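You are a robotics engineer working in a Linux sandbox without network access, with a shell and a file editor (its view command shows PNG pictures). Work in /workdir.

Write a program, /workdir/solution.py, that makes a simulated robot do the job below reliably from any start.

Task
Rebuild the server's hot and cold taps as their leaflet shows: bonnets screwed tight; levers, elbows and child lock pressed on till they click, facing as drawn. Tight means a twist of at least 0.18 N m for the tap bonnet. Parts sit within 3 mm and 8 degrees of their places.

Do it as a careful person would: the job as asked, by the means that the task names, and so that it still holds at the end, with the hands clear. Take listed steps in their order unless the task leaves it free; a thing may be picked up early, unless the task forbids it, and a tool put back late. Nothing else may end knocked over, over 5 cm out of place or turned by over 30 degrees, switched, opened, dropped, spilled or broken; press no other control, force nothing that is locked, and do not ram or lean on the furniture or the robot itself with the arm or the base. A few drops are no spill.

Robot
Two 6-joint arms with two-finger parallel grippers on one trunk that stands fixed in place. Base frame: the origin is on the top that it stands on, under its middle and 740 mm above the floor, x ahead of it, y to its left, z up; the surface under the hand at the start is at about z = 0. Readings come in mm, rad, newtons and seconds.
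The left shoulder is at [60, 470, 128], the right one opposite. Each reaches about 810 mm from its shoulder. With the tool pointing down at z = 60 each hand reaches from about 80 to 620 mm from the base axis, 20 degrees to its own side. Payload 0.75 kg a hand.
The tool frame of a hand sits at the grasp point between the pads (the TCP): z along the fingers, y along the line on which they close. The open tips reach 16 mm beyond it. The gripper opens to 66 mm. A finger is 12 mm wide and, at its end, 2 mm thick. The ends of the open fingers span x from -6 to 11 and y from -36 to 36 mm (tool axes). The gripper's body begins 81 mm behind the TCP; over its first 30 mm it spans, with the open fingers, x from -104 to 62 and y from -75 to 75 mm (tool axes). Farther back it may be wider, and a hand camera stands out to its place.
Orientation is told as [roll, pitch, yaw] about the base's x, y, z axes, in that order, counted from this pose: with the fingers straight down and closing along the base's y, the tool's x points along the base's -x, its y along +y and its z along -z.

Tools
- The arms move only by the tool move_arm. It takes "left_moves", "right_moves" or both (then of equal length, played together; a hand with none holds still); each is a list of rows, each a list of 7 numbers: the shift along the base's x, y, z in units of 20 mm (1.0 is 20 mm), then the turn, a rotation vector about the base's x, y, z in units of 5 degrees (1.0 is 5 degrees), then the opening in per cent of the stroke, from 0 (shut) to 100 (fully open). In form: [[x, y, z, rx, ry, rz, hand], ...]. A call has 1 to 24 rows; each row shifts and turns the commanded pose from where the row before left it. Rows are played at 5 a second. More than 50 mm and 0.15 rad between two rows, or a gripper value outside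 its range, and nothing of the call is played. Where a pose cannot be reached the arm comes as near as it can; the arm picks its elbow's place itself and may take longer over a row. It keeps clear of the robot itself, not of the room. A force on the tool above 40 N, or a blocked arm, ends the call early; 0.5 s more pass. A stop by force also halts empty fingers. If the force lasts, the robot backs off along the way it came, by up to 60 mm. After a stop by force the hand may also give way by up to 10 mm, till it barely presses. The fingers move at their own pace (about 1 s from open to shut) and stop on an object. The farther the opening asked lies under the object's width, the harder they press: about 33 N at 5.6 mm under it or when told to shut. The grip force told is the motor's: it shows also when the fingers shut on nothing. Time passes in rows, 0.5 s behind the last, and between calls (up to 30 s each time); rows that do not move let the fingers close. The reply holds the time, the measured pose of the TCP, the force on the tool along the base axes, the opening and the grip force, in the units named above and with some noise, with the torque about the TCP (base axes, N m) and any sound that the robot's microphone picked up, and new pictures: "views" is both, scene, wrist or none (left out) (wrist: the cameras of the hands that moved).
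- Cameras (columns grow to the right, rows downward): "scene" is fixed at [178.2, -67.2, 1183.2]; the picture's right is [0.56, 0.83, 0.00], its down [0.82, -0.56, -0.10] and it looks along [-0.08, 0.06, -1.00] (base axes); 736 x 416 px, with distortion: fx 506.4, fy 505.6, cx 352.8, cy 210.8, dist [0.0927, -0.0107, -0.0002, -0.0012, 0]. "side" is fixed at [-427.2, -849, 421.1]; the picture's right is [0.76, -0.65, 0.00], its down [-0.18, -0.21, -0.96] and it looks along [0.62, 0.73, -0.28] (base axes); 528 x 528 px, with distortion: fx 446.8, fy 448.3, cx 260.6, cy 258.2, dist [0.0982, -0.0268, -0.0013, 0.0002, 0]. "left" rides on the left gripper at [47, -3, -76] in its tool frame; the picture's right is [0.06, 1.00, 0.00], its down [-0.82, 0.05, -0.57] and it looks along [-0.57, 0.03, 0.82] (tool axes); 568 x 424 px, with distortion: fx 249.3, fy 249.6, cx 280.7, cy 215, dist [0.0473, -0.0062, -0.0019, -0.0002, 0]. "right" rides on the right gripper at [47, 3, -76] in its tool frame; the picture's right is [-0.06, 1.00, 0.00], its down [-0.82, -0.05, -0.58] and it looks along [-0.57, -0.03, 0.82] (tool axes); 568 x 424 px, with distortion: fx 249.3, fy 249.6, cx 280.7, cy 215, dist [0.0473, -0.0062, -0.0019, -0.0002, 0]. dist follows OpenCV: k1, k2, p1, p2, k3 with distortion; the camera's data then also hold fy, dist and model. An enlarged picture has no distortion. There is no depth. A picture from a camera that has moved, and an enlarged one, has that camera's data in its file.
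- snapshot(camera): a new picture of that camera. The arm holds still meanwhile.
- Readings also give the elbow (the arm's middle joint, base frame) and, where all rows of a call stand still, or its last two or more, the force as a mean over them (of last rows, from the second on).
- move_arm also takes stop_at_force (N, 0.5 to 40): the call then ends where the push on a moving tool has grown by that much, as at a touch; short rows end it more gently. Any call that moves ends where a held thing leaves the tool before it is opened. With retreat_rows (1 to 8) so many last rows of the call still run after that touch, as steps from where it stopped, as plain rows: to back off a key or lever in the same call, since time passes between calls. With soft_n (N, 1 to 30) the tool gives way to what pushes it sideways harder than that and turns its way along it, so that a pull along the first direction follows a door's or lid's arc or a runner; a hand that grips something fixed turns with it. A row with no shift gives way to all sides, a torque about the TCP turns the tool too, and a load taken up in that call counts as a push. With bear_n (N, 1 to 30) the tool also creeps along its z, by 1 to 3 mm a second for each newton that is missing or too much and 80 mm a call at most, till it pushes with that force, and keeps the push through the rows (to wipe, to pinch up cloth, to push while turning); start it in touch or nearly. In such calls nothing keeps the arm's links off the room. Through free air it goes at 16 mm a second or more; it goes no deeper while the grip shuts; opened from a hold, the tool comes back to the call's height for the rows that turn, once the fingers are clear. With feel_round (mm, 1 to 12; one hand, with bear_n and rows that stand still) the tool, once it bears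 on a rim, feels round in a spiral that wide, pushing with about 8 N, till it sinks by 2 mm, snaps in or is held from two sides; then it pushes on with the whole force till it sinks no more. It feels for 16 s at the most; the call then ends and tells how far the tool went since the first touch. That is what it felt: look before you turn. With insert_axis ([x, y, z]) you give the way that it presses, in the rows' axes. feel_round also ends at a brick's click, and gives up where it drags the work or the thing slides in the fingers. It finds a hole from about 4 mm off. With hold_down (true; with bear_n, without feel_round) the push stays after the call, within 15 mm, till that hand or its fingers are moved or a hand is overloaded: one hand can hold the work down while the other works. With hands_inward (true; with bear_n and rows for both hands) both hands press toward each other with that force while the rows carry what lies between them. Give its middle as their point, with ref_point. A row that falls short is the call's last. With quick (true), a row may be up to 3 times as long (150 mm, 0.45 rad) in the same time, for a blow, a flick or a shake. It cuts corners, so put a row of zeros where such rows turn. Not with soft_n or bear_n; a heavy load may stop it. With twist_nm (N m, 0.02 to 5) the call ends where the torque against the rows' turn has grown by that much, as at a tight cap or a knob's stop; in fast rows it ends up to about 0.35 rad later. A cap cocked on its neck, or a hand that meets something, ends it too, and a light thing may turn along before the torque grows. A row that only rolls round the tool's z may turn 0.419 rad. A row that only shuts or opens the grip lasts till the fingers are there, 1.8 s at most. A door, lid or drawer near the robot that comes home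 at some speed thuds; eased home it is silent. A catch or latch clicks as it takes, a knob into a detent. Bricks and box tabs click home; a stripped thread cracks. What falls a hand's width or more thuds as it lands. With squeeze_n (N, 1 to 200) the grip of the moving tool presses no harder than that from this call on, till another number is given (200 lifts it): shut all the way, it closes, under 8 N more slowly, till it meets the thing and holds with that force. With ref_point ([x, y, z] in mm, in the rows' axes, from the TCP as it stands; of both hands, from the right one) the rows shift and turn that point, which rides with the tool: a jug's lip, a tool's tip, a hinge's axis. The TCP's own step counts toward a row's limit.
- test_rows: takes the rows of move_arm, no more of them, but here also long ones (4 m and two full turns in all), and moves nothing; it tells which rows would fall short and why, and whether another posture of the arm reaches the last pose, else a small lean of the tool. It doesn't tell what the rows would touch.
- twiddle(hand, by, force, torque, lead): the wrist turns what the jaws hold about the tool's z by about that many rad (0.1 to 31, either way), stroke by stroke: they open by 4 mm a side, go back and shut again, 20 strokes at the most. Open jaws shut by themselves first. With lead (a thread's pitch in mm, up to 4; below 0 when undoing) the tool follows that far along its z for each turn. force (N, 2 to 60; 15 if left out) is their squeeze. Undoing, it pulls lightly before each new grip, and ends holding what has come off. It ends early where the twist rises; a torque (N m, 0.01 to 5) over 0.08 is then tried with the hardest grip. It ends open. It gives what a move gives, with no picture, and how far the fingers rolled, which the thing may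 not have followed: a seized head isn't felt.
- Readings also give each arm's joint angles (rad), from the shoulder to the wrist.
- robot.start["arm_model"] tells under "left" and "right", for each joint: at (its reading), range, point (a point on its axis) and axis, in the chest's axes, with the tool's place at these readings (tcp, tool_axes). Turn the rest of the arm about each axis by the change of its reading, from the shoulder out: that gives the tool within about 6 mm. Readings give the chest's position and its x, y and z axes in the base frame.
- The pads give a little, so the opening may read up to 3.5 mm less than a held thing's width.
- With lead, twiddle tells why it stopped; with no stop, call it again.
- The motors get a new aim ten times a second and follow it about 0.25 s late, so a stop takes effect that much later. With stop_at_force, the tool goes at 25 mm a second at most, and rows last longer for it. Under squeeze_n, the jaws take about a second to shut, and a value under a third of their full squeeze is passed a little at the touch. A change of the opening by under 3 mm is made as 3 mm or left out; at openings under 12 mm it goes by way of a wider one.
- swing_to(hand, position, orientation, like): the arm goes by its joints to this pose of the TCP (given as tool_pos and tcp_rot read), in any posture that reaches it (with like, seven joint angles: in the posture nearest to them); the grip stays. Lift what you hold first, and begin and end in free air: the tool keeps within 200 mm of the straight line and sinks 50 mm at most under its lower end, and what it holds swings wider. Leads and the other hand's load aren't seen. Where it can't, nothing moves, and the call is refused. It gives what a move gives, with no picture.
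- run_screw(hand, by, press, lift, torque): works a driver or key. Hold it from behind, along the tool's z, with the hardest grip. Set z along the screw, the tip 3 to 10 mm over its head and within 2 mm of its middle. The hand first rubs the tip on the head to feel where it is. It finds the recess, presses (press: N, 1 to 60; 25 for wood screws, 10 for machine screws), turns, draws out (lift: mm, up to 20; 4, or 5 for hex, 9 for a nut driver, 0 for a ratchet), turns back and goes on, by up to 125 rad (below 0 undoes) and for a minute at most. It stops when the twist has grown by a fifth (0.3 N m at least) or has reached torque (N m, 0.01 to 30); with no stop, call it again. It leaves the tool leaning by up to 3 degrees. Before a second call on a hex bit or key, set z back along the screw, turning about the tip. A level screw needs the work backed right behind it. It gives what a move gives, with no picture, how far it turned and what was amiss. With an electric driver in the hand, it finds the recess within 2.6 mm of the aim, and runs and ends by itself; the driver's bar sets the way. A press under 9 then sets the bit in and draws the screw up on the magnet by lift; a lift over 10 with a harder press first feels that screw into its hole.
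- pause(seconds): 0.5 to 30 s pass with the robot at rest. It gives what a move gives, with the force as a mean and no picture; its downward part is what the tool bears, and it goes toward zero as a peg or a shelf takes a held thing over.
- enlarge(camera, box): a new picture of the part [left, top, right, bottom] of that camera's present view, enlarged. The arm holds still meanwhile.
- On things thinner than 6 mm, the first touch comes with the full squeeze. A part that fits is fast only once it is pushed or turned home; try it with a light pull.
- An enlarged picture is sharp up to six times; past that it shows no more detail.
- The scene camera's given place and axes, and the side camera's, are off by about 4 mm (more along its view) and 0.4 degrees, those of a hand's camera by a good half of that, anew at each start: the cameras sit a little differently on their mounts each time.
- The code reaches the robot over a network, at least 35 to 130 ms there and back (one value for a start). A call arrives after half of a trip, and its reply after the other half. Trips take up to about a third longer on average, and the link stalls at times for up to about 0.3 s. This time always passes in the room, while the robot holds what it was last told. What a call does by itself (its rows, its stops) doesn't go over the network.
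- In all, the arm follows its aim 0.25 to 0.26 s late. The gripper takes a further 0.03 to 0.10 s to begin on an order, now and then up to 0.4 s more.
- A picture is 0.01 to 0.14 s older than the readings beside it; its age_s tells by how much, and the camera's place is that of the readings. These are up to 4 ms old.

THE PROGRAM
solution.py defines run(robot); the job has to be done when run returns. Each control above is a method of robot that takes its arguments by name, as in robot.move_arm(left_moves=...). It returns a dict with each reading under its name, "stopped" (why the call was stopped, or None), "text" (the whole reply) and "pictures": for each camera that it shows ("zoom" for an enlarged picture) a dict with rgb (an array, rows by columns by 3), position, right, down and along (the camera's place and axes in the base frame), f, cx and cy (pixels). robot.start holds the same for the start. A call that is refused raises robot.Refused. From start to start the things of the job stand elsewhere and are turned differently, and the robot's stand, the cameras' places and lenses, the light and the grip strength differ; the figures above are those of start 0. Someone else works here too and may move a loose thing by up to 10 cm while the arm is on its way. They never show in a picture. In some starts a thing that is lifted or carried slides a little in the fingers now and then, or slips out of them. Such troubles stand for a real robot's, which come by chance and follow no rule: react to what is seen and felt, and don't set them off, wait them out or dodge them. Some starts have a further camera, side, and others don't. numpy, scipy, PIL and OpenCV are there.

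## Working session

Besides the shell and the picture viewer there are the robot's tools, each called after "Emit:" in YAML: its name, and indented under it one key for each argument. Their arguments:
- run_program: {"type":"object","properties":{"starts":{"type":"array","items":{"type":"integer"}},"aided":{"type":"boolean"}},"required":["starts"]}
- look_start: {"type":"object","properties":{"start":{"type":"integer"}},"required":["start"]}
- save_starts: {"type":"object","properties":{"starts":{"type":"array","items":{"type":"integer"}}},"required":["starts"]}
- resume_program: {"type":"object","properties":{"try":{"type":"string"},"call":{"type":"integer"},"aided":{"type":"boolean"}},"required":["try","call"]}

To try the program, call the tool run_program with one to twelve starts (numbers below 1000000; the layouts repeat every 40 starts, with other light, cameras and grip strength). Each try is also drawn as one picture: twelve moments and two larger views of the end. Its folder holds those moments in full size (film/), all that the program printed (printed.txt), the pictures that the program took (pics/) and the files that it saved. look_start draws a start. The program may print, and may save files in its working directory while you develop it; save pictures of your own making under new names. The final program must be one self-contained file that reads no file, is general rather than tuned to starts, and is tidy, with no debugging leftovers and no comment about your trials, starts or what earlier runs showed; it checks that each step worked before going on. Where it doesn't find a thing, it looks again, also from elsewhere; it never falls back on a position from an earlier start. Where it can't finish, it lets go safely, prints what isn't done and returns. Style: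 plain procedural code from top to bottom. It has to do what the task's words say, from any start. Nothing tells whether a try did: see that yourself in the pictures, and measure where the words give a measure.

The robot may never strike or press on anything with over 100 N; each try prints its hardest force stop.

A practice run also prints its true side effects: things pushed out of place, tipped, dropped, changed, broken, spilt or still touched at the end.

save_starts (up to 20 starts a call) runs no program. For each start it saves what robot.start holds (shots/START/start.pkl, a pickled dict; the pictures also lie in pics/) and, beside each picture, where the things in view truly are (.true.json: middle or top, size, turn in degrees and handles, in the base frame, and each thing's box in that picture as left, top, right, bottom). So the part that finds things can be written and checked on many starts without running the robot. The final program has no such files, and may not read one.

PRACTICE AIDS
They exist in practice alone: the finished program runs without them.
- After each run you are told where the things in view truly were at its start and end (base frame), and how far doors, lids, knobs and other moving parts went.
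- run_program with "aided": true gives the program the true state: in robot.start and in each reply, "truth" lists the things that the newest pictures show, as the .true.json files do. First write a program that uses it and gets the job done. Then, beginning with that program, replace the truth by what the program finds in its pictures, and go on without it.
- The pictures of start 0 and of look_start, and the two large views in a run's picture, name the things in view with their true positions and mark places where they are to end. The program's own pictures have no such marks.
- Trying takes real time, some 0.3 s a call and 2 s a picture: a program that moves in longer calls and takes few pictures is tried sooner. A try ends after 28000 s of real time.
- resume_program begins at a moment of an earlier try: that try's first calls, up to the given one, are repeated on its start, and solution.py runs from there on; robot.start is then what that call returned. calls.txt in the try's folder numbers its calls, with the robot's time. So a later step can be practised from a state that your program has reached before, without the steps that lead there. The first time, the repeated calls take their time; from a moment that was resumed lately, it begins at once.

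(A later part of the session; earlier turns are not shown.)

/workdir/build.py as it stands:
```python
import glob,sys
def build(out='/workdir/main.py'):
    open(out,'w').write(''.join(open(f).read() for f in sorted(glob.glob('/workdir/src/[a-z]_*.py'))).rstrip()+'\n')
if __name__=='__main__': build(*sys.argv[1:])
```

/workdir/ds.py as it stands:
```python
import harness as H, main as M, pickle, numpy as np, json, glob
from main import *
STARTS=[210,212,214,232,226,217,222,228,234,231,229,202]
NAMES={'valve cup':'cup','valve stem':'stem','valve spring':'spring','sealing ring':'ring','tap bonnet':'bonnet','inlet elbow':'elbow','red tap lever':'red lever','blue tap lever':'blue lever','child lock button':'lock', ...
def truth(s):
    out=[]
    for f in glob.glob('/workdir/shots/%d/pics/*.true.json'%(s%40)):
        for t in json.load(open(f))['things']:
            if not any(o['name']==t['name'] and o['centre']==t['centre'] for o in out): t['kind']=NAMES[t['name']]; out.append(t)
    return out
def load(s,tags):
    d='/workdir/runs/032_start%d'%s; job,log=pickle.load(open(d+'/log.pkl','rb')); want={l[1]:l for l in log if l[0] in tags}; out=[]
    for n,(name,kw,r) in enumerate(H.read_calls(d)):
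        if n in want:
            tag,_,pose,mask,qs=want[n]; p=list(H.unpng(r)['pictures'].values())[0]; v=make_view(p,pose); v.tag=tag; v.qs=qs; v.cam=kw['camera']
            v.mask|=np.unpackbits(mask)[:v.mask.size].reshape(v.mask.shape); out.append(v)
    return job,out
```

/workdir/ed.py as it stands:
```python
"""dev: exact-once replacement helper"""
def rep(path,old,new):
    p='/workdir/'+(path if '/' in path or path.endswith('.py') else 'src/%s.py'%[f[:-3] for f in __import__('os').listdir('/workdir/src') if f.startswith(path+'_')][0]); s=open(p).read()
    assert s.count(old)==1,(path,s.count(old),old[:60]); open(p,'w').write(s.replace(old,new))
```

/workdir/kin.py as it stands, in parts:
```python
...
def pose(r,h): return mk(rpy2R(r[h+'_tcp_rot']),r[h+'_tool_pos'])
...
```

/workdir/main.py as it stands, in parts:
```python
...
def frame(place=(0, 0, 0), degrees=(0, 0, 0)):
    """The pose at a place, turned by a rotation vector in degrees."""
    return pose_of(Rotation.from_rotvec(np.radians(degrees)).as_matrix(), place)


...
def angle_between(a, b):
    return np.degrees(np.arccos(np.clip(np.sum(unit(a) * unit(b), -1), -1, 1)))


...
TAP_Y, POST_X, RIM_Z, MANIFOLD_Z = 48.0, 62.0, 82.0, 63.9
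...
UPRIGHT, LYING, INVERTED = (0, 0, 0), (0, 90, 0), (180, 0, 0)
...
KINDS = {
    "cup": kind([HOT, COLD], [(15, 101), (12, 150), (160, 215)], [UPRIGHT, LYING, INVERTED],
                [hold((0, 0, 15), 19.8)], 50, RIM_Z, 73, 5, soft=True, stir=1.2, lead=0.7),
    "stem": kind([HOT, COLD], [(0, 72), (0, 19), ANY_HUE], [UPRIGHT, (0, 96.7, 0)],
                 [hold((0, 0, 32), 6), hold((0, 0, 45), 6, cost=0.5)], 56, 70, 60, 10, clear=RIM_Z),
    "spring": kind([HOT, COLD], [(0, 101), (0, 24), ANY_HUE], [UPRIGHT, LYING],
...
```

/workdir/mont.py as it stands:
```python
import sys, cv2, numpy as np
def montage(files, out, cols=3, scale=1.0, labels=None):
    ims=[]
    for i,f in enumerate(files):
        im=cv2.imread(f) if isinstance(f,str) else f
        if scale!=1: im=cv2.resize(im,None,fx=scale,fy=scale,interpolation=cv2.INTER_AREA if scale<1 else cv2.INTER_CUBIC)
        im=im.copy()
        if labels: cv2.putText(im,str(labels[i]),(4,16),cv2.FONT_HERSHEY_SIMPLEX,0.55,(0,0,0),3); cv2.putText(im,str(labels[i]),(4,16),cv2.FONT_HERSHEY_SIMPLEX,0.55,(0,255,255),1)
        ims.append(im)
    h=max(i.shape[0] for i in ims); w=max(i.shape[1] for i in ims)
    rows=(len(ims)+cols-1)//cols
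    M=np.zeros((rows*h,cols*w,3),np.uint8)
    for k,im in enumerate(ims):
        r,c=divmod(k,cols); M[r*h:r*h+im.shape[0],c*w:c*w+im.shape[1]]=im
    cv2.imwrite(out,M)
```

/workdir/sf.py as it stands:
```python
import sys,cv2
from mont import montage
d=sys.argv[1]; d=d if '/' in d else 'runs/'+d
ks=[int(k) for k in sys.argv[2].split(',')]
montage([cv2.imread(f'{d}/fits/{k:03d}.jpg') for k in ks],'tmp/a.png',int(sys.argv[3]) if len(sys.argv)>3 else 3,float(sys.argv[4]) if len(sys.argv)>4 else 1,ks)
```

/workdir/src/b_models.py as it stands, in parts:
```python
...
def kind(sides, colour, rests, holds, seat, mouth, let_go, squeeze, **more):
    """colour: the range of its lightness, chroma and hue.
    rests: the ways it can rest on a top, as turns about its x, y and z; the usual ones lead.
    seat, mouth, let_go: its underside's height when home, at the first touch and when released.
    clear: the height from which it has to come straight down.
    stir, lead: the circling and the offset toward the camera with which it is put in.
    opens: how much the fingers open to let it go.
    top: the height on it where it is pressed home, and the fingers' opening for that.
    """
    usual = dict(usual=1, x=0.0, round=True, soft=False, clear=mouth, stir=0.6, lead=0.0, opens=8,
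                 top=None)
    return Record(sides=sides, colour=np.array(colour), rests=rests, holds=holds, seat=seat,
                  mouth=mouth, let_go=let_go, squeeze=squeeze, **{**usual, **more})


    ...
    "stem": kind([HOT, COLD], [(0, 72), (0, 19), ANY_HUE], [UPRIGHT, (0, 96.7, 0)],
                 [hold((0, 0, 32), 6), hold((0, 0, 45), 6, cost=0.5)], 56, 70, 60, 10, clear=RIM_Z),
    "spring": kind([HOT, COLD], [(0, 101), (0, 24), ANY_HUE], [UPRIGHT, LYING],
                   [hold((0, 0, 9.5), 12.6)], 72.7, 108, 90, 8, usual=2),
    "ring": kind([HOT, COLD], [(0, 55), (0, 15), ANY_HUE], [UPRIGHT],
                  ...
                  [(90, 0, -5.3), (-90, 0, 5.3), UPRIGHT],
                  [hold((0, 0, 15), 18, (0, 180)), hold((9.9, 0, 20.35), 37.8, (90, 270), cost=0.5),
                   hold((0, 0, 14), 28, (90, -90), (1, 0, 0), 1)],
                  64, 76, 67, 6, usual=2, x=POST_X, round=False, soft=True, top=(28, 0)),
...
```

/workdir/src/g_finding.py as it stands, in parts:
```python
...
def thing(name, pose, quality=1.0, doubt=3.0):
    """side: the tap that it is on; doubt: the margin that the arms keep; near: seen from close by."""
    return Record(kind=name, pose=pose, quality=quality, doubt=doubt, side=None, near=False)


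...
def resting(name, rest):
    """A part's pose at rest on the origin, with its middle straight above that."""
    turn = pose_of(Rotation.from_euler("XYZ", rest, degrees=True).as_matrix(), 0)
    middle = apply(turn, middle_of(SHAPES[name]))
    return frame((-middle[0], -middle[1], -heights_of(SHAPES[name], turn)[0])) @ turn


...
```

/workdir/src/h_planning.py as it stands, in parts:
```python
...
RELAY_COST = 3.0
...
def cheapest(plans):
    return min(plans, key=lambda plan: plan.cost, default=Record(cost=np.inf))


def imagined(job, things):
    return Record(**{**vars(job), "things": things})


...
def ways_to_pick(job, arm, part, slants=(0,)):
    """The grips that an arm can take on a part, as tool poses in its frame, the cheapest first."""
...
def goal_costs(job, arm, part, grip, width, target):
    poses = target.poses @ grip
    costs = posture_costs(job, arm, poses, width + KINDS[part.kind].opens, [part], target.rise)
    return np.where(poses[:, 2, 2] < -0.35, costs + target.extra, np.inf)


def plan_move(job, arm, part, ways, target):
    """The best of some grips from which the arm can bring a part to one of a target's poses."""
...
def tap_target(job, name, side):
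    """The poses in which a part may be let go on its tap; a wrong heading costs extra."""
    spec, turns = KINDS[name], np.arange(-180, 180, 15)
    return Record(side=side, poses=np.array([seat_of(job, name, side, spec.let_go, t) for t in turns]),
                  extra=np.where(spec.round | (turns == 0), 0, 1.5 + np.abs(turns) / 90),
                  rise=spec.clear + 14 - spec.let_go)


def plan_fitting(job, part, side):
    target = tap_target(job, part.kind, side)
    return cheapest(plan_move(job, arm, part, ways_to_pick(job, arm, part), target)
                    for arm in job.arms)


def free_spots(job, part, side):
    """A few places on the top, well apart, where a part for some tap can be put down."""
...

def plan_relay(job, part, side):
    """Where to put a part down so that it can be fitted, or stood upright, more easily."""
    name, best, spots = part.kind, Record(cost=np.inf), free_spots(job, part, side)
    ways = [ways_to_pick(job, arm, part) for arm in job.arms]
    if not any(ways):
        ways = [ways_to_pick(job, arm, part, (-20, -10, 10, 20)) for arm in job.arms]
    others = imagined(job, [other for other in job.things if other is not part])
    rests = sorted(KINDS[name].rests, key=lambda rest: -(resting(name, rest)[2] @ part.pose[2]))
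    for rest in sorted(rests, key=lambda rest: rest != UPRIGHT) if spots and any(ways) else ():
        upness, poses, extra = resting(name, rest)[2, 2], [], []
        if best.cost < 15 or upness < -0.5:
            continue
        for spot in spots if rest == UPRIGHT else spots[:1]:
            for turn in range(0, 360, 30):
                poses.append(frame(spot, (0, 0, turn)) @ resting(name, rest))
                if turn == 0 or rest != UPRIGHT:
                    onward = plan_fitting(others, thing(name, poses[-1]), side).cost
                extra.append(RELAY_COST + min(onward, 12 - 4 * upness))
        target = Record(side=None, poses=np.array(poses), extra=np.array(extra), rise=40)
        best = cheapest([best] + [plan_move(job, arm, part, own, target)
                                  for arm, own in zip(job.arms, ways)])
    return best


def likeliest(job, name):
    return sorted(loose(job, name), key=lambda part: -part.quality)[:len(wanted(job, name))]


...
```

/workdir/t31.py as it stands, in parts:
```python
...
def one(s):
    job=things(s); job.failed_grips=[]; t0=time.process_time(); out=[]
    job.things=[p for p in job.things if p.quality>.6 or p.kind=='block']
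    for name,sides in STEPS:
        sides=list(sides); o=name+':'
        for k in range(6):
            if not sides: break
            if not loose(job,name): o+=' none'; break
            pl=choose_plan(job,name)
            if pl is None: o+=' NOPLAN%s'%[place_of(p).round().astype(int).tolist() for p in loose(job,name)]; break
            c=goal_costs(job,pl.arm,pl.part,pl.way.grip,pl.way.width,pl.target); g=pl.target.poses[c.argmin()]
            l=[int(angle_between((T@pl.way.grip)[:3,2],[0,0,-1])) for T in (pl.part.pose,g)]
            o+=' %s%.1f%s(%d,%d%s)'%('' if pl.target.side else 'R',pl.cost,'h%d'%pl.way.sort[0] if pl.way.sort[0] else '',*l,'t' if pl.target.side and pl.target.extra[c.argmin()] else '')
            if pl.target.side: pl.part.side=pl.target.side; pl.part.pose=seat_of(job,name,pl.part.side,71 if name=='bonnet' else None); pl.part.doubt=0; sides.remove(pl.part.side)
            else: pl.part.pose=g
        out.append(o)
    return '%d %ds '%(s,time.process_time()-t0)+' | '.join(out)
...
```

```bash
cd /workdir; cat > lo.sh <<'E'
#!/bin/bash
# compact log view: lo.sh RUN [from] [to]
sed -e 's/^ *//' -e 's/, /,/g' -e 's/\.0\([],]\)/\1/g' -e 's/<move_arm> {} //' runs/$1/out.txt | awk -v a=${2:-0} -v b=${3:-99999} '{n=substr($2,2)+0; if(n>=a&&n<=b){$1="";print}}' | cut -c2-${W:-190}
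E
chmod +x lo.sh; ./lo.sh 034_start0 | grep -v "^File\|\^\^" | head -150
```

```text
#267 STEP ring cpu 0
#270 closer ring[295,-282,20] q0.77 -> ['ring[234,352,20] q0.89n','ring[295,-282,22] q0.94n'] pic1
#270 == ring[295,-282,22] q0.94n side -1 right cost 2.5 0.9 sort [0,0,0] q [0.7,0,2.2,-0,0.9,0.2]
#272 look True q0.67 col0.99 d [0.2,-0.6,-0.1] pic2
#274 look True q0.70 col0.99 d [0.1,0.2,0.1] pic3
#281 grip w5.0 f7.9 miss [1.7,2.2]
#284 held q0.77 w4.5 d [-1,-0,0.1] [0,0,-1] pic4
#286 held q0.60 w4.5 d [-0.1,-0.1,0.4] [0,0,0] pic5
#288 held q0.59 w4.5 d [0.1,0,-0.2] [0,0,0] pic6
#290 held q0.65 w4.5 d [-0,-0,0.1] [0,0,0] pic7
#296 INSPECT ring -1 True q0.84 col0.99 [0.4,0.7,-1.3] tilt0 turn0 us q0.85 [-0.1,-0.4,0.7] pic8 TRUE [192,-7] z[66,71] yaw0 tilt0
#296 == ring[234,352,20] q0.89n side 1 left cost 3.2 1.4 sort [0,0,0] q [-0.5,-0.2,2.5,0,0.8,-0]
#300 look True q0.74 col1.00 d [2.1,1,0.3] pic9
#302 look True q0.72 col1.00 d [-0.3,0.2,-0.1] pic10
#309 grip w4.3 f23.3 miss [1.9,1.6]
#312 held q0.82 w4.3 d [-0.9,0.4,0.2] [1,-1,0] pic11
#314 held q0.70 w4.3 d [-0.1,-0.1,0.4] [0,0,0] pic12
#316 held q0.66 w4.3 d [0,0.1,0.1] [1,0,0] pic13
#318 held q0.70 w4.3 d [-0,-0,0.1] [0,0,0] pic14
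#324 INSPECT ring 1 True q0.56 col1.00 [-0.3,-0.4,2.1] tilt0 turn0 us q0.73 [-0.1,-0.3,0.4] pic15 TRUE [192,88] z[69,86] yaw-134 tilt13
#324 STEP bonnet cpu 5
#324 == bonnet[128,-111,11] q0.97n side -1 right cost 0.1 0.1 sort [0,0,0] q [1.4,0.2,2,-0,0.9,0.1]
#328 look True q0.79 col0.88 d [0.2,-0.5,0.4] pic16
#330 look True q0.74 col0.80 d [0.1,0.1,0.2] pic17
#334 grip w36.6 f10.2 miss [0.7,0.2]
#337 held q0.76 w37.0 d [0.4,-0.1,0.1] [1,0,0] pic18
#339 held q0.73 w36.5 d [0.3,0.1,0.1] [-1,1,0] pic19
#341 held q0.71 w36.5 d [0.2,-0.1,-0.2] [0,1,0] pic20
#343 held q0.70 w36.5 d [-0.1,0,0] [0,0,0] pic21
#345 lowered True us q0.82 [0.3,0.1,0.2] from [-0.1,-0.3,0.4] to [0.4,0.5,0.9] dF [-3,-7,5] w36.5 lean 0
#349 INSPECT bonnet -1 True q0.77 col1.00 [0.4,-0.1,5.7] tilt1 turn0 us q0.83 [-0.2,-0.1,0.6] pic22 TRUE [192,-8] z[77,100] yaw-82 tilt0
#353 down on bonnet right h16.2 roll140 True us q0.76 [0.7,0,0.2]
#357 twist 140..-140 lag 0.011 w36.2 [-0.31,0.16,0.06] [-1,0.8,-1.7]
#361 INSPECT bonnet -1 True q0.80 col1.00 [-0.4,-0.2,5.3] tilt0 turn0 us q0.85 [-0.1,0.1,0.7] pic23 TRUE [192,-8] z[76,99] yaw0 tilt0
#368 down on bonnet right h15.8 roll140 True us q0.75 [0.7,0.2,0.7]
#372 twist 140..-140 lag 0.008 w36.6 [-0.22,-0.06,0.07] [-0.8,0.4,-2]
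#376 INSPECT bonnet -1 True q0.80 col1.00 [-0.5,-0.4,4] tilt1 turn0 us q0.85 [-0.1,0,0.4] pic24 TRUE [192,-8] z[74,98] yaw81 tilt0
#385 down on bonnet right h14.5 roll140 True us q0.78 [0.4,0.2,0.3]
#388 twist 140..-140 lag 0.003 w35.7 [-0.26,0.09,0.01] [-0.7,0.1,-2.1]
#392 INSPECT bonnet -1 True q0.81 col1.00 [-0.5,-0.3,2.4] tilt0 turn0 us q0.86 [-0.2,0,0.3] pic25 TRUE [192,-8] z[73,96] yaw161 tilt0
#397 down on bonnet right h12.9 roll140 True us q0.78 [0.6,0.3,0.1]
#401 twist 140..-140 lag 0.006 w36.2 [-0.34,0.14,0.06] [-0.6,-0.1,-1.5]
#405 INSPECT bonnet -1 True q0.80 col1.00 [-0.4,-0.2,0.6] tilt0 turn0 us q0.87 [-0.1,0.1,0.3] pic26 TRUE [192,-8] z[71,94] yaw-116 tilt0
#411 down on bonnet right h11.1 roll140 True us q0.78 [0.7,0.2,0.3]
#416 twist 125..120 lag 0.032 w36.2 [-0.23,0.09,0.49] [-0.3,-0.3,0.1]
#417 twist 120..118 lag 0.029 w36.2 [0.33,-0.01,0.49] [-0.6,-0.4,0.2]
#418 twist 118..117 lag 0.033 w36.0 [-0.08,-0.1,0.48] [-0.6,-0.3,0.2]
#419 twist 117..115 lag 0.027 w35.8 [-0.04,0,0.35] [-0.1,-0.2,0.2]
#420 twist 115..114 lag 0.021 w35.8 [-0.05,0.07,0.33] [0,-0.3,0.2]
#421 twist 114..112 lag 0.024 w35.7 [-0.39,0,0.39] [0.1,-0.1,0.6]
#422 twist 112..111 lag 0.020 w35.5 [-0.19,-0.03,0.3] [0.4,-0.2,0.5]
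#423 twist 111..109 lag 0.019 w35.4 [-0.18,0.08,0.25] [0.5,-0.2,0.5]
#424 twist 109..108 lag 0.029 w35.2 [-0.26,0.05,0.34] [0.6,-0.2,0.5]
#425 twist 108..106 lag 0.037 w35.2 [-0.26,0.1,0.5] [0.7,0,0.3]
#426 twist 106..105 lag 0.034 w35.2 [0.06,0.11,0.6] [0.8,-0.1,0.2]
#427 twist 105..103 lag 0.040 w35.0 [0.35,-0.25,0.68] [0.9,-0.1,0.2]
#428 twist 103..102 lag 0.046 w35.0 [-0.22,0.16,0.74] [1,-0.2,0.2]
#432 INSPECT bonnet -1 True q0.77 col0.94 [0.1,-0.2,-0.1] tilt0 turn0 us q0.79 [-0,-0.2,0.6] pic27 TRUE [192,-8] z[71,94] yaw-137 tilt0
#432 SCREWED True
#432 == bonnet[32,95,12] q1.00n side 1 left cost 0.5 0.4 sort [0,-8,0] q [-1.7,0.2,2,0.1,0.8,-0.4]
#437 look True q0.78 col0.87 d [-0,-0.7,-0.2] pic28
#439 look True q0.73 col0.78 d [0,0.1,-0.1] pic29
#442 grip w35.8 f9.8 miss [0.6,0.9]
#445 held q0.72 w35.8 d [0.3,0.2,-0.3] [0,0,0] pic30
#447 held q0.77 w35.8 d [0.3,0,-0.4] [0,0,0] pic31
#449 held q0.72 w35.8 d [0,0,-0.1] [0,0,0] pic32
#451 held q0.72 w35.8 d [-0.1,-0,0.1] [0,0,0] pic33
#454 lowered True us q0.76 [-0.2,-0.3,0.1] from [-0.1,0.3,-0.1] to [-0.1,0.4,1.2] dF [4,-9,11] w35.8 lean 7
#458 INSPECT bonnet 1 True q0.71 col0.92 [-0,-0.2,5.6] tilt0 turn0 us q0.79 [-0.4,-0.1,0.3] pic34 TRUE [192,88] z[77,100] yaw93 tilt0
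#462 down on bonnet left h16.1 roll140 True us q0.77 [-0.6,-1.1,0.1]
#465 twist 140..-140 lag 0.010 w36.2 [-0.1,-0.07,0.07] [-0.2,0.9,-2]
#469 INSPECT bonnet 1 True q0.73 col0.97 [-0.2,0.1,4.5] tilt0 turn0 us q0.74 [0,-0.6,0.4] pic35 TRUE [192,88] z[76,99] yaw174 tilt0
#474 down on bonnet left h15.0 roll140 True us q0.77 [-0.7,-1.1,0]
#477 twist 140..-140 lag 0.007 w35.4 [0.2,0.04,0.1] [0.4,0.4,-2.3]
#481 INSPECT bonnet 1 True q0.74 col0.99 [-0.2,0.1,2.9] tilt0 turn0 us q0.74 [-0.3,-0.8,0.4] pic36 TRUE [192,88] z[74,97] yaw-105 tilt0
#486 down on bonnet left h13.4 roll140 True us q0.77 [-0.6,-1,-0.1]
#489 twist 140..-140 lag 0.011 w36.2 [0.26,0.04,0.03] [0.4,0.3,-2.8]
#493 INSPECT bonnet 1 True q0.74 col0.99 [-0.3,0.1,1.5] tilt0 turn0 us q0.74 [0,-0.8,0.1] pic37 TRUE [192,88] z[72,96] yaw-23 tilt0
#499 down on bonnet left h12.0 roll140 True us q0.77 [-0.7,-1.1,-0]
#502 twist 140..-18 lag 0.007 w36.6 [0.26,0,0.01] [-0,2.4,-0.2]
#506 INSPECT bonnet 1 True q0.72 col0.88 [-0.1,-0.3,0.1] tilt0 turn0 us q0.80 [-0.4,-0.2,0.5] pic38 TRUE [192,88] z[72,95] yaw179 tilt0
#514 down on bonnet left h10.6 roll140 True us q0.77 [-0.1,-1.1,-0.1]
#533 twist 55..50 lag 0.013 w35.0 [-0.35,0.22,0.09] [-0.9,1,-0.1]
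#534 twist 50..45 lag 0.014 w35.0 [0.5,-0.08,0.21] [-0.7,0.9,-0]
#535 twist 45..40 lag 0.033 w35.0 [-0.26,0.34,0.49] [-0.7,0.9,0]
#536 twist 40..38 lag 0.037 w35.0 [-0.43,-0.02,0.58] [-0.8,0.9,0.1]
#537 twist 38..37 lag 0.047 w35.0 [0.59,-0.17,0.64] [-0.8,1,0.1]
#541 INSPECT bonnet 1 True q0.79 col0.94 [-0.3,0.4,-0] tilt0 turn0 us q0.79 [-0.3,-0.5,0.5] pic39 TRUE [192,88] z[71,94] yaw78 tilt0
#541 SCREWED True
#541 STEP elbow cpu 18
#545 closer elbow[29,-89,10] q0.81 up0.0 -> ['elbow[354,363,10] q0.87 up0.0','elbow[28,-91,9] q1.03 up-0.0n'] pic40
#545 == elbow[28,-91,9] q1.03 up-0.0n side 1 right cost 7.0 4.6 sort [1,-45,0] q [2.1,0.3,2.2,-1.1,0.9,-1]
#548 look True q0.86 col1.00 d [-0.9,0.3,-1.4] pic41
#550 look True q0.88 col1.00 d [0.3,-0.1,-0.6] pic42
#554 grip w35.8 f3.8 miss [0.3,0.3]
#557 held q0.89 w31.7 d [-0.9,0.3,0.6] [-1,-1,0] pic43
#560 held q0.85 w31.7 d [-0.1,-0,0.3] [0,0,0] pic44
#562 held q0.82 w31.7 d [-0.1,-0,0.2] [0,0,0] pic45
#569 lowered True us q0.70 [0.5,-0.3,0.1] from [0.3,-0.1,-0.8] to [-1.3,2.9,6.1] dF [-2,-4,10] w31.7 lean 44
#573 INSPECT elbow 1 False q0.31 col1.00 [-0.6,0.2,0.2] tilt2 turn20 us q0.66 [0.1,-0.4,0.8] pic46 TRUE [266,91] z[64,101] yaw-88 tilt17
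#577 closer elbow[354,363,10] q0.87 up0.0 -> ['elbow[352,367,10] q0.97 up-0.0n'] pic47
#577 == elbow[352,367,10] q0.97 up-0.0n side None left cost 11.0 0.8 sort [1,-90,0] q [-0.4,0.1,2.2,0.1,0.9,-0.1]
#579 look True q0.79 col1.00 d [-0.4,-0.1,-0.7] pic48
#581 look True q0.75 col0.91 d [-0.1,0.1,-0.5] pic49
#584 grip w34.7 f5.2 miss [0.3,0.3]
#587 held q0.77 w31.7 d [-0.4,0.4,1.2] [-1,-1,1] pic50
#589 held q0.78 w31.7 d [0,0.1,0.9] [1,1,-1] pic51
#594 put down [1,198,11] TRUE [-4,181] z[-3,19] yaw-151 tilt90
#598 closer elbow[0,180,10] q1.00 up0.0 -> ['elbow[1,178,10] q0.73 up-0.0n'] pic52
#598 == elbow[1,178,10] q0.73 up-0.0n side 1 right cost 6.9 2.6 sort [1,52,0] q [1.6,0.8,1.2,0.4,0.6,-0.8]
#600 look True q0.77 col0.91 d [0.8,1.9,-2.7] pic53
#602 look True q0.73 col0.34 d [-0.1,0.1,-0.7] pic54
#608 grip w34.4 f4.6 miss [0.6,0.3]
#611 held q0.75 w31.5 d [-0.4,-0.3,1.2] [1,-1,-1] pic55
#614 held q0.68 w31.7 d [-0,-0,0.2] [0,0,0] pic56
#616 held q0.51 w31.8 d [0.3,0.1,-0.6] [0,-1,0] pic57
#618 stopped in row 2 (right hand): the held thing left the tool [cmd=meas]
#618 settle failed [0.9,6]
#619 lowered True us q0.48 [0.9,-0.3,1] from [0.4,-0.8,-6] to [-0.5,-1.3,3] dF [0,-3,4] w35.5 lean 53
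#624 INSPECT elbow 1 False q0.32 col0.34 [0.4,0.5,2.3] tilt2 turn16 us q0.68 [-0.6,0.3,-0.3] pic58 TRUE [265,92] z[64,101] yaw-83 tilt18
#640 SEARCHED ['elbow'] missing [] ['elbow[279,114,10] q0.74 up-0.0','elbow[384,92,10] q0.86 up-0.0']
#643 closer elbow[384,92,10] q0.86 up-0.0 -> ['elbow[279,114,10] q0.74 up-0.0','elbow[384,95,10] q0.97 up0.0n'] pic59
#643 == elbow[384,95,10] q0.97 up0.0n side None left cost 11.4 1.5 sort [2,-15,0] q [-0.9,0.5,1.5,0.2,1,-1.2]
#645 look True q0.83 col0.98 d [-0.6,-0.9,-1.9] pic60
#647 look True q0.82 col0.53 d [-0.1,0,-0] pic61
#650 grip w25.0 f4.7 miss [0.3,0.2]
#653 held q0.81 w23.0 d [-0.4,0.1,0.7] [0,0,0] pic62
#655 held q0.81 w23.0 d [-0.1,-0,0.2] [0,0,0] pic63
#660 put down [8,196,11] TRUE [-3,180] z[-3,19] yaw120 tilt90
#662 closer elbow[0,180,10] q1.00 up0.0 -> ['elbow[279,114,10] q0.74 up-0.0','elbow[-1,179,10] q1.03 up-0.0n'] pic64
#662 == elbow[-1,179,10] q1.03 up-0.0n side -1 left cost 6.0 3.1 sort [1,-45,0] q [-2,0.5,1.8,0.3,1.6,0.5]
#665 look True q0.86 col0.87 d [-0.3,-0.3,-1.6] pic65
#667 look True q0.87 col0.91 d [0.1,-0,-0.7] pic66
#670 grip w33.9 f8.4 miss [0.7,0.8]
#673 held q0.88 w32.6 d [0.1,-0.1,0.3] [1,0,0] pic67
#676 held q0.82 w32.6 d [-0.1,-0.1,0.4] [1,0,0] pic68
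#678 held q0.81 w32.6 d [1.2,0.1,0.9] [-1,0,0] pic69
#683 lowered True us q0.73 [1.8,1.7,-0.9] from [0.3,-0.1,1.2] to [2.7,-0.9,7.1] dF [2,-2,4] w32.8 lean 44
#687 INSPECT elbow -1 False q0.24 col0.91 [0.8,-0.5,1] tilt1 turn32 us q0.75 [1.2,-0.4,-0.2] pic70 TRUE [265,92] z[64,101] yaw-83 tilt18
#689 closer elbow[279,114,10] q0.74 up-0.0 -> [] pic71
#707 closer elbow[280,103,10] q0.50 up-0.0 -> ['elbow[345,47,10] q0.86 up-0.0'] pic72
#784 Traceback (most recent call last):
"/workdir/devrun.py",line 82,in run
','')),'rb')); job.robot=robot; H.STATE['n']=n; finish(M,job,resume[1])

"/workdir/devrun.py",line 74,in finish
todo and M.install(job,todo[0]): todo.pop(0)

"/workdir/devrun.py",line 16,in g
```

```bash
cd /workdir && python sf.py 034_start0 6,7,15,42,43,45,46,56,57,68,69,70 4 0.55
```

```text
(no output)
```

View /workdir/tmp/a.png

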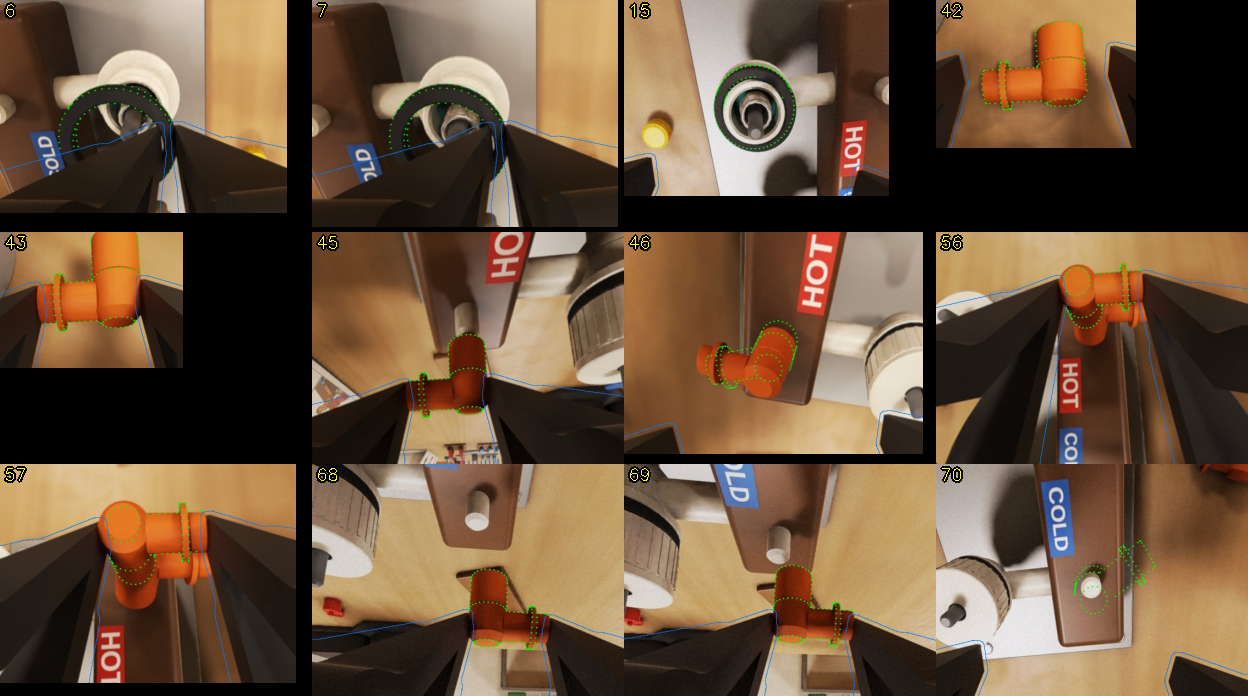

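```bash
cd /workdir && cat exp16.py exp17.py | cut -c1-250; for d in runs/029_start0 runs/030_start0; do echo $d; grep -v "fit[0-9]\|  pic\|side pic" $d/out.txt | cut -c1-170 | head -24; done
```

```text
from exp14 import *
from exp10 import _sg
def lying(c,yaw,up): return frame((c[0],c[1],8.8),(0,0,yaw))@frame(degrees=(90*up,0,0))@frame(degrees=(0,0,-5.3*up))@frame((-10,0,-14))@frame((0,up*0,0))
def find_elbow(job,arm,part):
    mid=part.centre+[4,3,0]; S=SHAPES['elbow']
    part.pose=lying(mid,0,1); part.doubt=8
    travel(job,arm,joints_for(arm,pointing(arm,mid,0,0,(3,0,60))),STROKE)
    v=hand_view(job,arm,round_about(mid,40)); sc=v.f/140
    r=[best_shift(v,S,T,12*sc,3,1.5)+(T,) for T in [lying(mid,y,u) for y in range(0,360,8) for u in (1,-1)]]
    s,sh,T=max(r,key=lambda x:x[0]); T=slid(v,T,mid,sh)
    part.pose=M.fit(v,S,T,frame(mid),(4,4,2,.5,.5,6)).pose; part.doubt=2; P(part.pose)
def press(job,arm,name,pt,opening,roll,depths):
    G=lambda h:pointing(arm,pt+[0,0,h],0,roll,(3.7,0,16))
    travel(job,arm,joints_for(arm,G(25)),opening); glide(job,arm,G(4),4); settle(job,arm,G(4),.7,1.5); F0=F(job,arm)
    for d in depths:
        ok=glide(job,arm,G(-d),2,free=False); snap(job,arm,pt,35)
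        P('press',d,ok,(apply(arm.pose,(3.7,0,16))-pt).round(1),(F(job,arm)-F0).round(0),TT(FULL(name),pt))
        if 'click' in job.reply['text'] or not ok: break
    glide(job,arm,G(30),6); snap(job,arm,pt,35); P('after',TT(FULL(name),pt))
def run(robot):
    job=resume(robot,'028_start0/tight'); L,R=job.arms
    glide(job,L,lifted(L.pose,50),8)
    for t in job.things:
        if t.kind=='bonnet' and t.side: t.pose=seat_of(job,'bonnet',1,71)
    part=max((t for t in job.things if t.kind=='elbow'),key=lambda t:t.centre[1])
    find_elbow(job,L,part)
    plan=pick(job,part,HOT,[L]); P('turn',heading((inv(job.unit)@plan.goal)[:3,0]))
    u=insert(job,plan,HOT,0,.6); release(job,plan,HOT,u)
    checkpoint(job,'elbow')
    press(job,L,'elbow',apply(u,(62,48,95)),0,0,(1,3,5,8,11,14,18,22))
    checkpoint(job,'elbowed')
    part=next(t for t in job.things if t.kind=='red lever')
    plan=pick(job,part,HOT,[R]); P('turn',heading((inv(job.unit)@plan.goal)[:3,0]))
    u=insert(job,plan,HOT,0,.6); release(job,plan,HOT,u)
    checkpoint(job,'lever')
from exp16 import *
from exp10 import _sg
def run(robot):
    job=resume(robot,'029_start0/lever'); L,R=job.arms; take_turn(job,L); u=job.unit
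    el=next(t for t in job.things if t.kind=='elbow' and t.side); el.pose=seat_of(job,'elbow',1,65,133)
    pt=apply(u,(62,48,80))
    # regrip from above and turn
    def G(yaw,h,flip=180): return u@frame((62,48,h),(0,0,yaw+flip))@pose_of(FINGERS_DOWN,0)@frame(-PINCH)
    P(joints_for(L,G(133,80)),joints_for(L,G(0,80)),joints_for(L,G(133,80,0)),joints_for(L,G(0,80,0)))
    fl=180 if in_range(L,joints_for(L,G(0,80))) and abs(joints_for(L,G(0,80))[5]-joints_for(L,G(133,80))[5])<3 else 0
    travel(job,L,joints_for(L,G(133,115,fl)),30); snap(job,L,pt); glide(job,L,G(133,78,fl),5); settle(job,L,G(133,78,fl),.7,1.5)
    _sg(job,L,0,squeeze_n=6); P('grip',L.width); snap(job,L,pt)
    glide(job,L,G(0,78,fl),5,free=False); snap(job,L,pt); P('turned',TT('inlet elbow',pt),L.width)
    _sg(job,L,30); glide(job,L,G(0,115,fl),8); snap(job,L,pt); P('turned',TT('inlet elbow',pt))
    checkpoint(job,'turned')
    press(job,L,'elbow',apply(u,(62,48,92)),0,0,(1,3,5,8,11,14,18,22,26))
    press(job,L,'red lever',apply(u,(0,48,116)),9,-20,(1,3,5,8,11,14,18,22,26))
    checkpoint(job,'pressed')
    part=next(t for t in job.things if t.kind=='lock'); 
    for t in job.things:
        if t.kind=='red lever': t.pose=seat_of(job,'red lever',1,95)
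    plan=pick(job,part,HOT,[L]); 
    u=insert(job,plan,HOT,0,.6); release(job,plan,HOT,u)
    checkpoint(job,'lock')
    press(job,L,'lock',apply(u,(0,48,130)),0,0,(1,3,5,8,11,14,18,22,26))
runs/029_start0
 452.8 #297 [[ -0.38   0.03   0.92 342.06]
 [ -0.92   0.09  -0.38 381.15]
 [ -0.09  -1.    -0.01   9.3 ]
 [  0.     0.     0.     1.  ]]
 452.8 #297 == elbow 1 left cost 13.5 0.9 lean -82.5 [-0.4   0.2   2.07  0.1   1.02 -0.08] [-0.58  0.57  1.86 -1.33  1.6   2.45]
 456.6 #300 over [-1.5  0.2  0.3] 0.7
 458.1 #302 down [-1.5 -0.   4.1] 0.4
 459.7 #304 settled [-0.6  0.2 -0.4] 0.3
 461.3 #305 grip 31.7 9.9 [-0.6 -0.5 -0.3] 0.4
 462.7 #306 lifted 28.0 13.9
 462.7 #307 truth [([350.0, 362.0, 37.0], -112.0, 90, [26.0, 49.0])] est [352.  365.8  37.4]
 462.7 #307 turn 135.0
 469.6 #309 at 90 [ 7.3 -2.8 -1.9] 3.2 30.7
 471.0 #311 at 80 [ 5.3 -3.  -0.5] 2.4 37.3
 481.4 #319 LOWERED [ 0.5 -0.2 -0.3] (array([-0.4,  0.5, -1.4]), 0.3) [ 6. -6.  0.] 37.3
 484.2 #322 RESULT elbow [([247.0, 95.0, 79.0], 46.0, 0, [65.0, 93.0])] tap [259.3  90.6]
 484.2 #323 CHECKPOINT elbow 323
 495.7 #330 press 1 True [-0.1  0.5 -0.4] [-3.  5.  2.] [([247.0, 95.0, 79.0], 46.0, 0, [65.0, 93.0])]
 496.9 #332 press 3 True [ 0.1  1.4 -3.7] [-6. 13.  5.] [([247.0, 95.0, 79.0], 46.0, 0, [65.0, 93.0])]
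 497.9 #334 press 5 True [ 0.3  1.2 -3.8] [-6. 12.  9.] [([247.0, 95.0, 79.0], 46.0, 1, [65.0, 94.0])]
 499.3 #336 press 8 True [ 0.3  1.2 -3.9] [-3.  8. 15.] [([247.0, 95.0, 79.0], 46.0, 1, [65.0, 94.0])]
 500.9 #338 press 11 True [ 0.5  1.  -3.9] [-3. 10. 19.] [([247.0, 94.0, 79.0], 46.0, 1, [65.0, 94.0])]
 502.9 #340 press 14 True [ 1.   0.5 -3.9] [-4. 12. 22.] [([247.0, 94.0, 80.0], 46.0, 4, [64.0, 95.0])]
 505.3 #342 press 18 True [ 2.   0.2 -4.1] [-5. 13. 28.] [([248.0, 94.0, 80.0], 45.0, 6, [64.0, 96.0])]
runs/030_start0
 559.5 #378 [-1.08  0.32  1.6   0.    1.23 -0.27] [-1.09  0.3   1.62  0.    1.22  2.04] [-1.09  0.29  1.63  0.    1.22  2.87] [-1.08  0.31  1.61  0.    1.22 -1.08]
 573.7 #388 grip 18.1
 578.6 #391 turned [([264.0, 88.0, 80.0], -88.0, 1, [65.0, 94.0])] 17.4
 581.2 #394 turned [([264.0, 88.0, 79.0], -88.0, 0, [65.0, 93.0])]
 581.2 #394 CHECKPOINT turned 394
 589.0 #398 press 1 True [-0.2 -1.   2. ] [ 1. -2. -2.] [([264.0, 88.0, 79.0], -88.0, 0, [65.0, 93.0])]
 590.4 #400 press 3 True [-0.2 -0.5  0.1] [-1.  2.  4.] [([264.0, 88.0, 79.0], -88.0, 0, [65.0, 93.0])]
 591.9 #402 press 5 True [-0.  -0.7  0. ] [-1.  2. 11.] [([264.0, 88.0, 79.0], -88.0, 0, [65.0, 93.0])]
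 593.7 #404 press 8 True [ 0.1 -0.8  0. ] [-2.  1. 15.] [([264.0, 88.0, 79.0], -88.0, 1, [65.0, 93.0])]
 595.7 #406 press 11 True [ 0.3 -1.1  0.1] [-1.  0. 18.] [([264.0, 88.0, 79.0], -88.0, 2, [64.0, 93.0])]
 598.1 #408 press 14 True [ 0.2 -1.6 -0.2] [-1.  4. 18.] [([264.0, 88.0, 79.0], -88.0, 3, [64.0, 93.0])]
 600.7 #410 press 18 True [ 0.6 -2.2 -0. ] [-2.  2. 26.] [([265.0, 88.0, 78.0], -88.0, 6, [63.0, 94.0])]
 603.9 #412 press 22 True [ 0.5 -2.  -0. ] [-3.  5. 29.] [([264.0, 88.0, 78.0], -88.0, 3, [63.0, 93.0])]
 607.5 #414 press 26 True [ 0.1 -0.7 -1.2] [-7. 13. 31.] [([264.0, 88.0, 78.0], -88.0, 0, [64.0, 92.0])]
 609.7 #416 after [([264.0, 88.0, 78.0], -88.0, 0, [64.0, 92.0])]
 614.8 #420 press 1 True [-0.3  0.2 -0.1] [-2. -0. -1.] [([171.0, 89.0, 108.0], -91.0, 6, [92.0, 124.0])]
 616.0 #422 press 3 True [-0.   0.7 -2.3] [-1. -1. -0.] [([171.0, 88.0, 109.0], -90.0, 0, [96.0, 122.0])]
 617.2 #424 press 5 True [ 0.2  0.6 -2.4] [-2.  0.  4.] [([171.0, 88.0, 109.0], -90.0, 0, [96.0, 122.0])]
 618.6 #426 press 8 True [ 0.4 -0.2 -2.6] [-0. -3. 12.] [([172.0, 87.0, 109.0], -90.0, 0, [96.0, 122.0])]
 620.4 #428 press 11 True [ 0.6 -0.3 -2.7] [-1. -1. 15.] [([172.0, 87.0, 109.0], -90.0, 0, [96.0, 122.0])]
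 622.4 #430 press 14 True [ 0.6 -0.1 -2.7] [-0. -0. 17.] [([172.0, 87.0, 108.0], -90.0, 0, [95.0, 122.0])]
 624.8 #431   <move_arm> {} heard: snap
 624.8 #432 press 18 True [ 0.4  0.3 -3.6] [-4.  5. 21.] [([171.0, 88.0, 108.0], -90.0, 0, [95.0, 121.0])]
 627.6 #434 press 22 True [ 0.6  0.3 -3.6] [-4.  8. 24.] [([171.0, 88.0, 108.0], -90.0, 0, [95.0, 121.0])]
```

```bash
cd /workdir
python - <<'E'
from ed import rep
rep('b','''    opens: how much''','''    lean: the most that the tool may lean while it is put in.
    opens: how much''')
rep('b','''stir=0.6, lead=0.0, opens=8,
                 top=None)''','''stir=0.6, lead=0.0, lean=30,
                 opens=8, top=None)''')
rep('b','''56, 70, 60, 10, clear=RIM_Z)''','''56, 70, 60, 10, clear=RIM_Z,
                 lean=60)''')
rep('b','''72.7, 108, 90, 8, usual=2)''','''72.7, 108, 90, 8, usual=2, lean=60)''')
rep('b','''37.8, (90, 270), cost=0.5)''','''37.8, (90, 270), cost=2)''')
rep('b','''(1, 0, 0), 1)]''','''(1, 0, 0), 2)]''')
rep('h','''    return np.where(poses[:, 2, 2] < -0.35, costs + target.extra, np.inf)''',
'''    leans = angle_between(poses[:, :3, 2], [0, 0, -1])
    return np.where(leans < target.lean, costs + target.extra, np.inf)''')
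rep('h','''rise=spec.clear + 14 - spec.let_go)''','''rise=spec.clear + 14 - spec.let_go, lean=spec.lean)''')
s=open('src/h_planning.py').read()
a=s.index('def plan_relay'); b=s.index('def likeliest')
s=s[:a]+'''def onward_cost(job, part, side):
    """What it takes to go on from a pose: to fit the part, or else to stand it upright first."""
    halfway = [way.cost + RELAY_COST + 4 for arm in job.arms for way in ways_to_pick(job, arm, part)
               if way.grip[2, 2] < -0.62 and part.pose[2, 2] < 0.5]
    return min([plan_fitting(job, part, side).cost, 20] + halfway)


def plan_relay(job, part, side):
    """Where to put a part down so that it can be fitted, or stood upright, more easily."""
    name, best, spots = part.kind, Record(cost=np.inf), free_spots(job, part, side)
    ways = [ways_to_pick(job, arm, part) for arm in job.arms]
    if not any(ways):
        ways = [ways_to_pick(job, arm, part, (-20, -10, 10, 20)) for arm in job.arms]
    others = imagined(job, [other for other in job.things if other is not part])
    rests = sorted(KINDS[name].rests, key=lambda rest: -(resting(name, rest)[2] @ part.pose[2]))
    for rest in sorted(rests, key=lambda rest: rest != UPRIGHT) if spots and any(ways) else ():
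        poses, extra = [], []
        if best.cost < 16 or resting(name, rest)[2, 2] < -0.5:
            continue
        for spot in spots if rest == UPRIGHT else spots[:1]:
            for turn in range(0, 360, 30):
                poses.append(frame(spot, (0, 0, turn)) @ resting(name, rest))
                if turn == 0 or not (rest == UPRIGHT and KINDS[name].round):
                    onward = onward_cost(others, thing(name, poses[-1]), side)
                extra.append(RELAY_COST + onward)
        target = Record(side=None, poses=np.array(poses), extra=np.array(extra), rise=40, lean=65)
        best = cheapest([best] + [plan_move(job, arm, part, own, target)
                                  for arm, own in zip(job.arms, ways)])
    return best


'''+s[b:]
open('src/h_planning.py','w').write(s)
E
python build.py; sed -i "s/job=things(s); job.failed_grips=\[\]/job=things(s); job.failed_grips=[]; [setattr(b,'doubt',.5) for b in loose(job,'block')]/; s/for k in range(6):/for k in range(8):/" t31.py; timeout 560 python -u t31.py | sed 's/.*\(^[0-9]* [0-9]*s\).*\(ring:[^|]*\)|[^|]*|\(.*\)/\1 \2 \3/'
```

```text
210 51s ring: 2.1(0,0) 2.4(0,0)   elbow: R16.7h1(30,59) 0.3(0,0) R10.0h1(45,45) 0.6(0,0) | red lever: 1.0(0,0) | blue lever: 4.1(22,22t) | lock: 0.5(0,0)
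212 42s ring: 2.5(0,0) 2.8(0,0)   elbow: R16.8h2(2,2) R11.0h1(45,45) 0.4(0,0) R11.3h1(45,45) 0.3(0,0) | red lever: 0.6(0,0) | blue lever: 0.7(7,7) | lock: 0.7(0,0)
214 51s ring: 2.7(0,0) 3.7(0,0)   elbow: R17.0h2(2,2) R11.0h1(37,52) 0.5(0,0) R11.2h1(45,45) 0.3(0,0) | red lever: 0.9(0,0) | blue lever: 0.9(6,7) | lock: 0.7(0,0)
232 48s ring: 2.2(0,0) 2.7(0,0)   elbow: R11.2h1(45,45) 0.3(0,0) R19.6h2(17,17) R11.4h1(45,45) 0.5(0,0) | red lever: 2.9(22,22) | blue lever: 1.0(0,0) | lock: 0.6(0,0)
226 41s ring: 2.7(0,0) 3.2(15,15)   elbow: R22.4h2(13,13) R11.6h1(30,59) 0.3(0,0) none | red lever: 2.4(22,22) | blue lever: 1.2(14,15) | lock: 3.1(30,29)
217 76s ring: 2.5(0,0) 3.8(0,0)   elbow: R17.3h2(2,2) R10.8h1(45,45) 0.3(0,0) R17.1h2(2,2) R11.8h1(45,45) 0.9(14,15) | red lever: 4.1(22,22t) | blue lever: 1.4(7,7) | lock: 1.9(22,22)
222 41s ring: 2.3(0,0) 3.4(0,0)   elbow: R12.2h1(45,45) 1.2(0,0) R11.6h1(45,45) 0.6(0,0) | red lever: R4.2(0,0) 0.6(0,0) | blue lever: 1.1(7,7) | lock: 0.5(0,0)
228 34s ring: 2.4(0,0) 3.1(0,0)   elbow: R13.9h1(45,45) 0.3(0,0) R11.5h1(45,45) 0.7(7,7) | red lever: 0.9(0,0) | blue lever: R6.9(30,29) 0.3(0,0) | lock: 0.7(0,0)
234 43s ring: 2.5(0,0) 5.3(0,0)   elbow: R13.0h1(30,59) 0.3(0,0) R17.4h2(5,5) R11.3h1(45,45) 0.3(0,0) | red lever: 1.1(0,0) | blue lever: 3.2(22,22t) | lock: 0.5(0,0)
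231 42s ring: 2.2(1,0) 2.5(0,0)   elbow: R17.5h1(5,5) R10.9h1(45,45) 0.5(0,0) R11.1h1(37,52) 0.5(0,0) | red lever: 0.7(7,7) | blue lever: 0.4(0,0) | lock: 1.5(15,15)
229 16s ring: 2.3(0,0) 2.7(0,0)   elbow: R11.1h1(45,45) 0.4(0,0) R13.1h1(30,59) 0.4(0,0) | red lever: 0.9(0,0) | blue lever: 2.0(22,22) | lock: 0.5(0,0)
202 38s ring: 2.2(1,0) 2.7(0,0)   elbow: R11.5h1(45,45) 0.6(0,0) R17.5h2(2,2) R11.2h1(45,45) 0.4(0,0) | red lever: 1.3(7,7) | blue lever: 0.4(0,0) | lock: 0.7(7,7)
```

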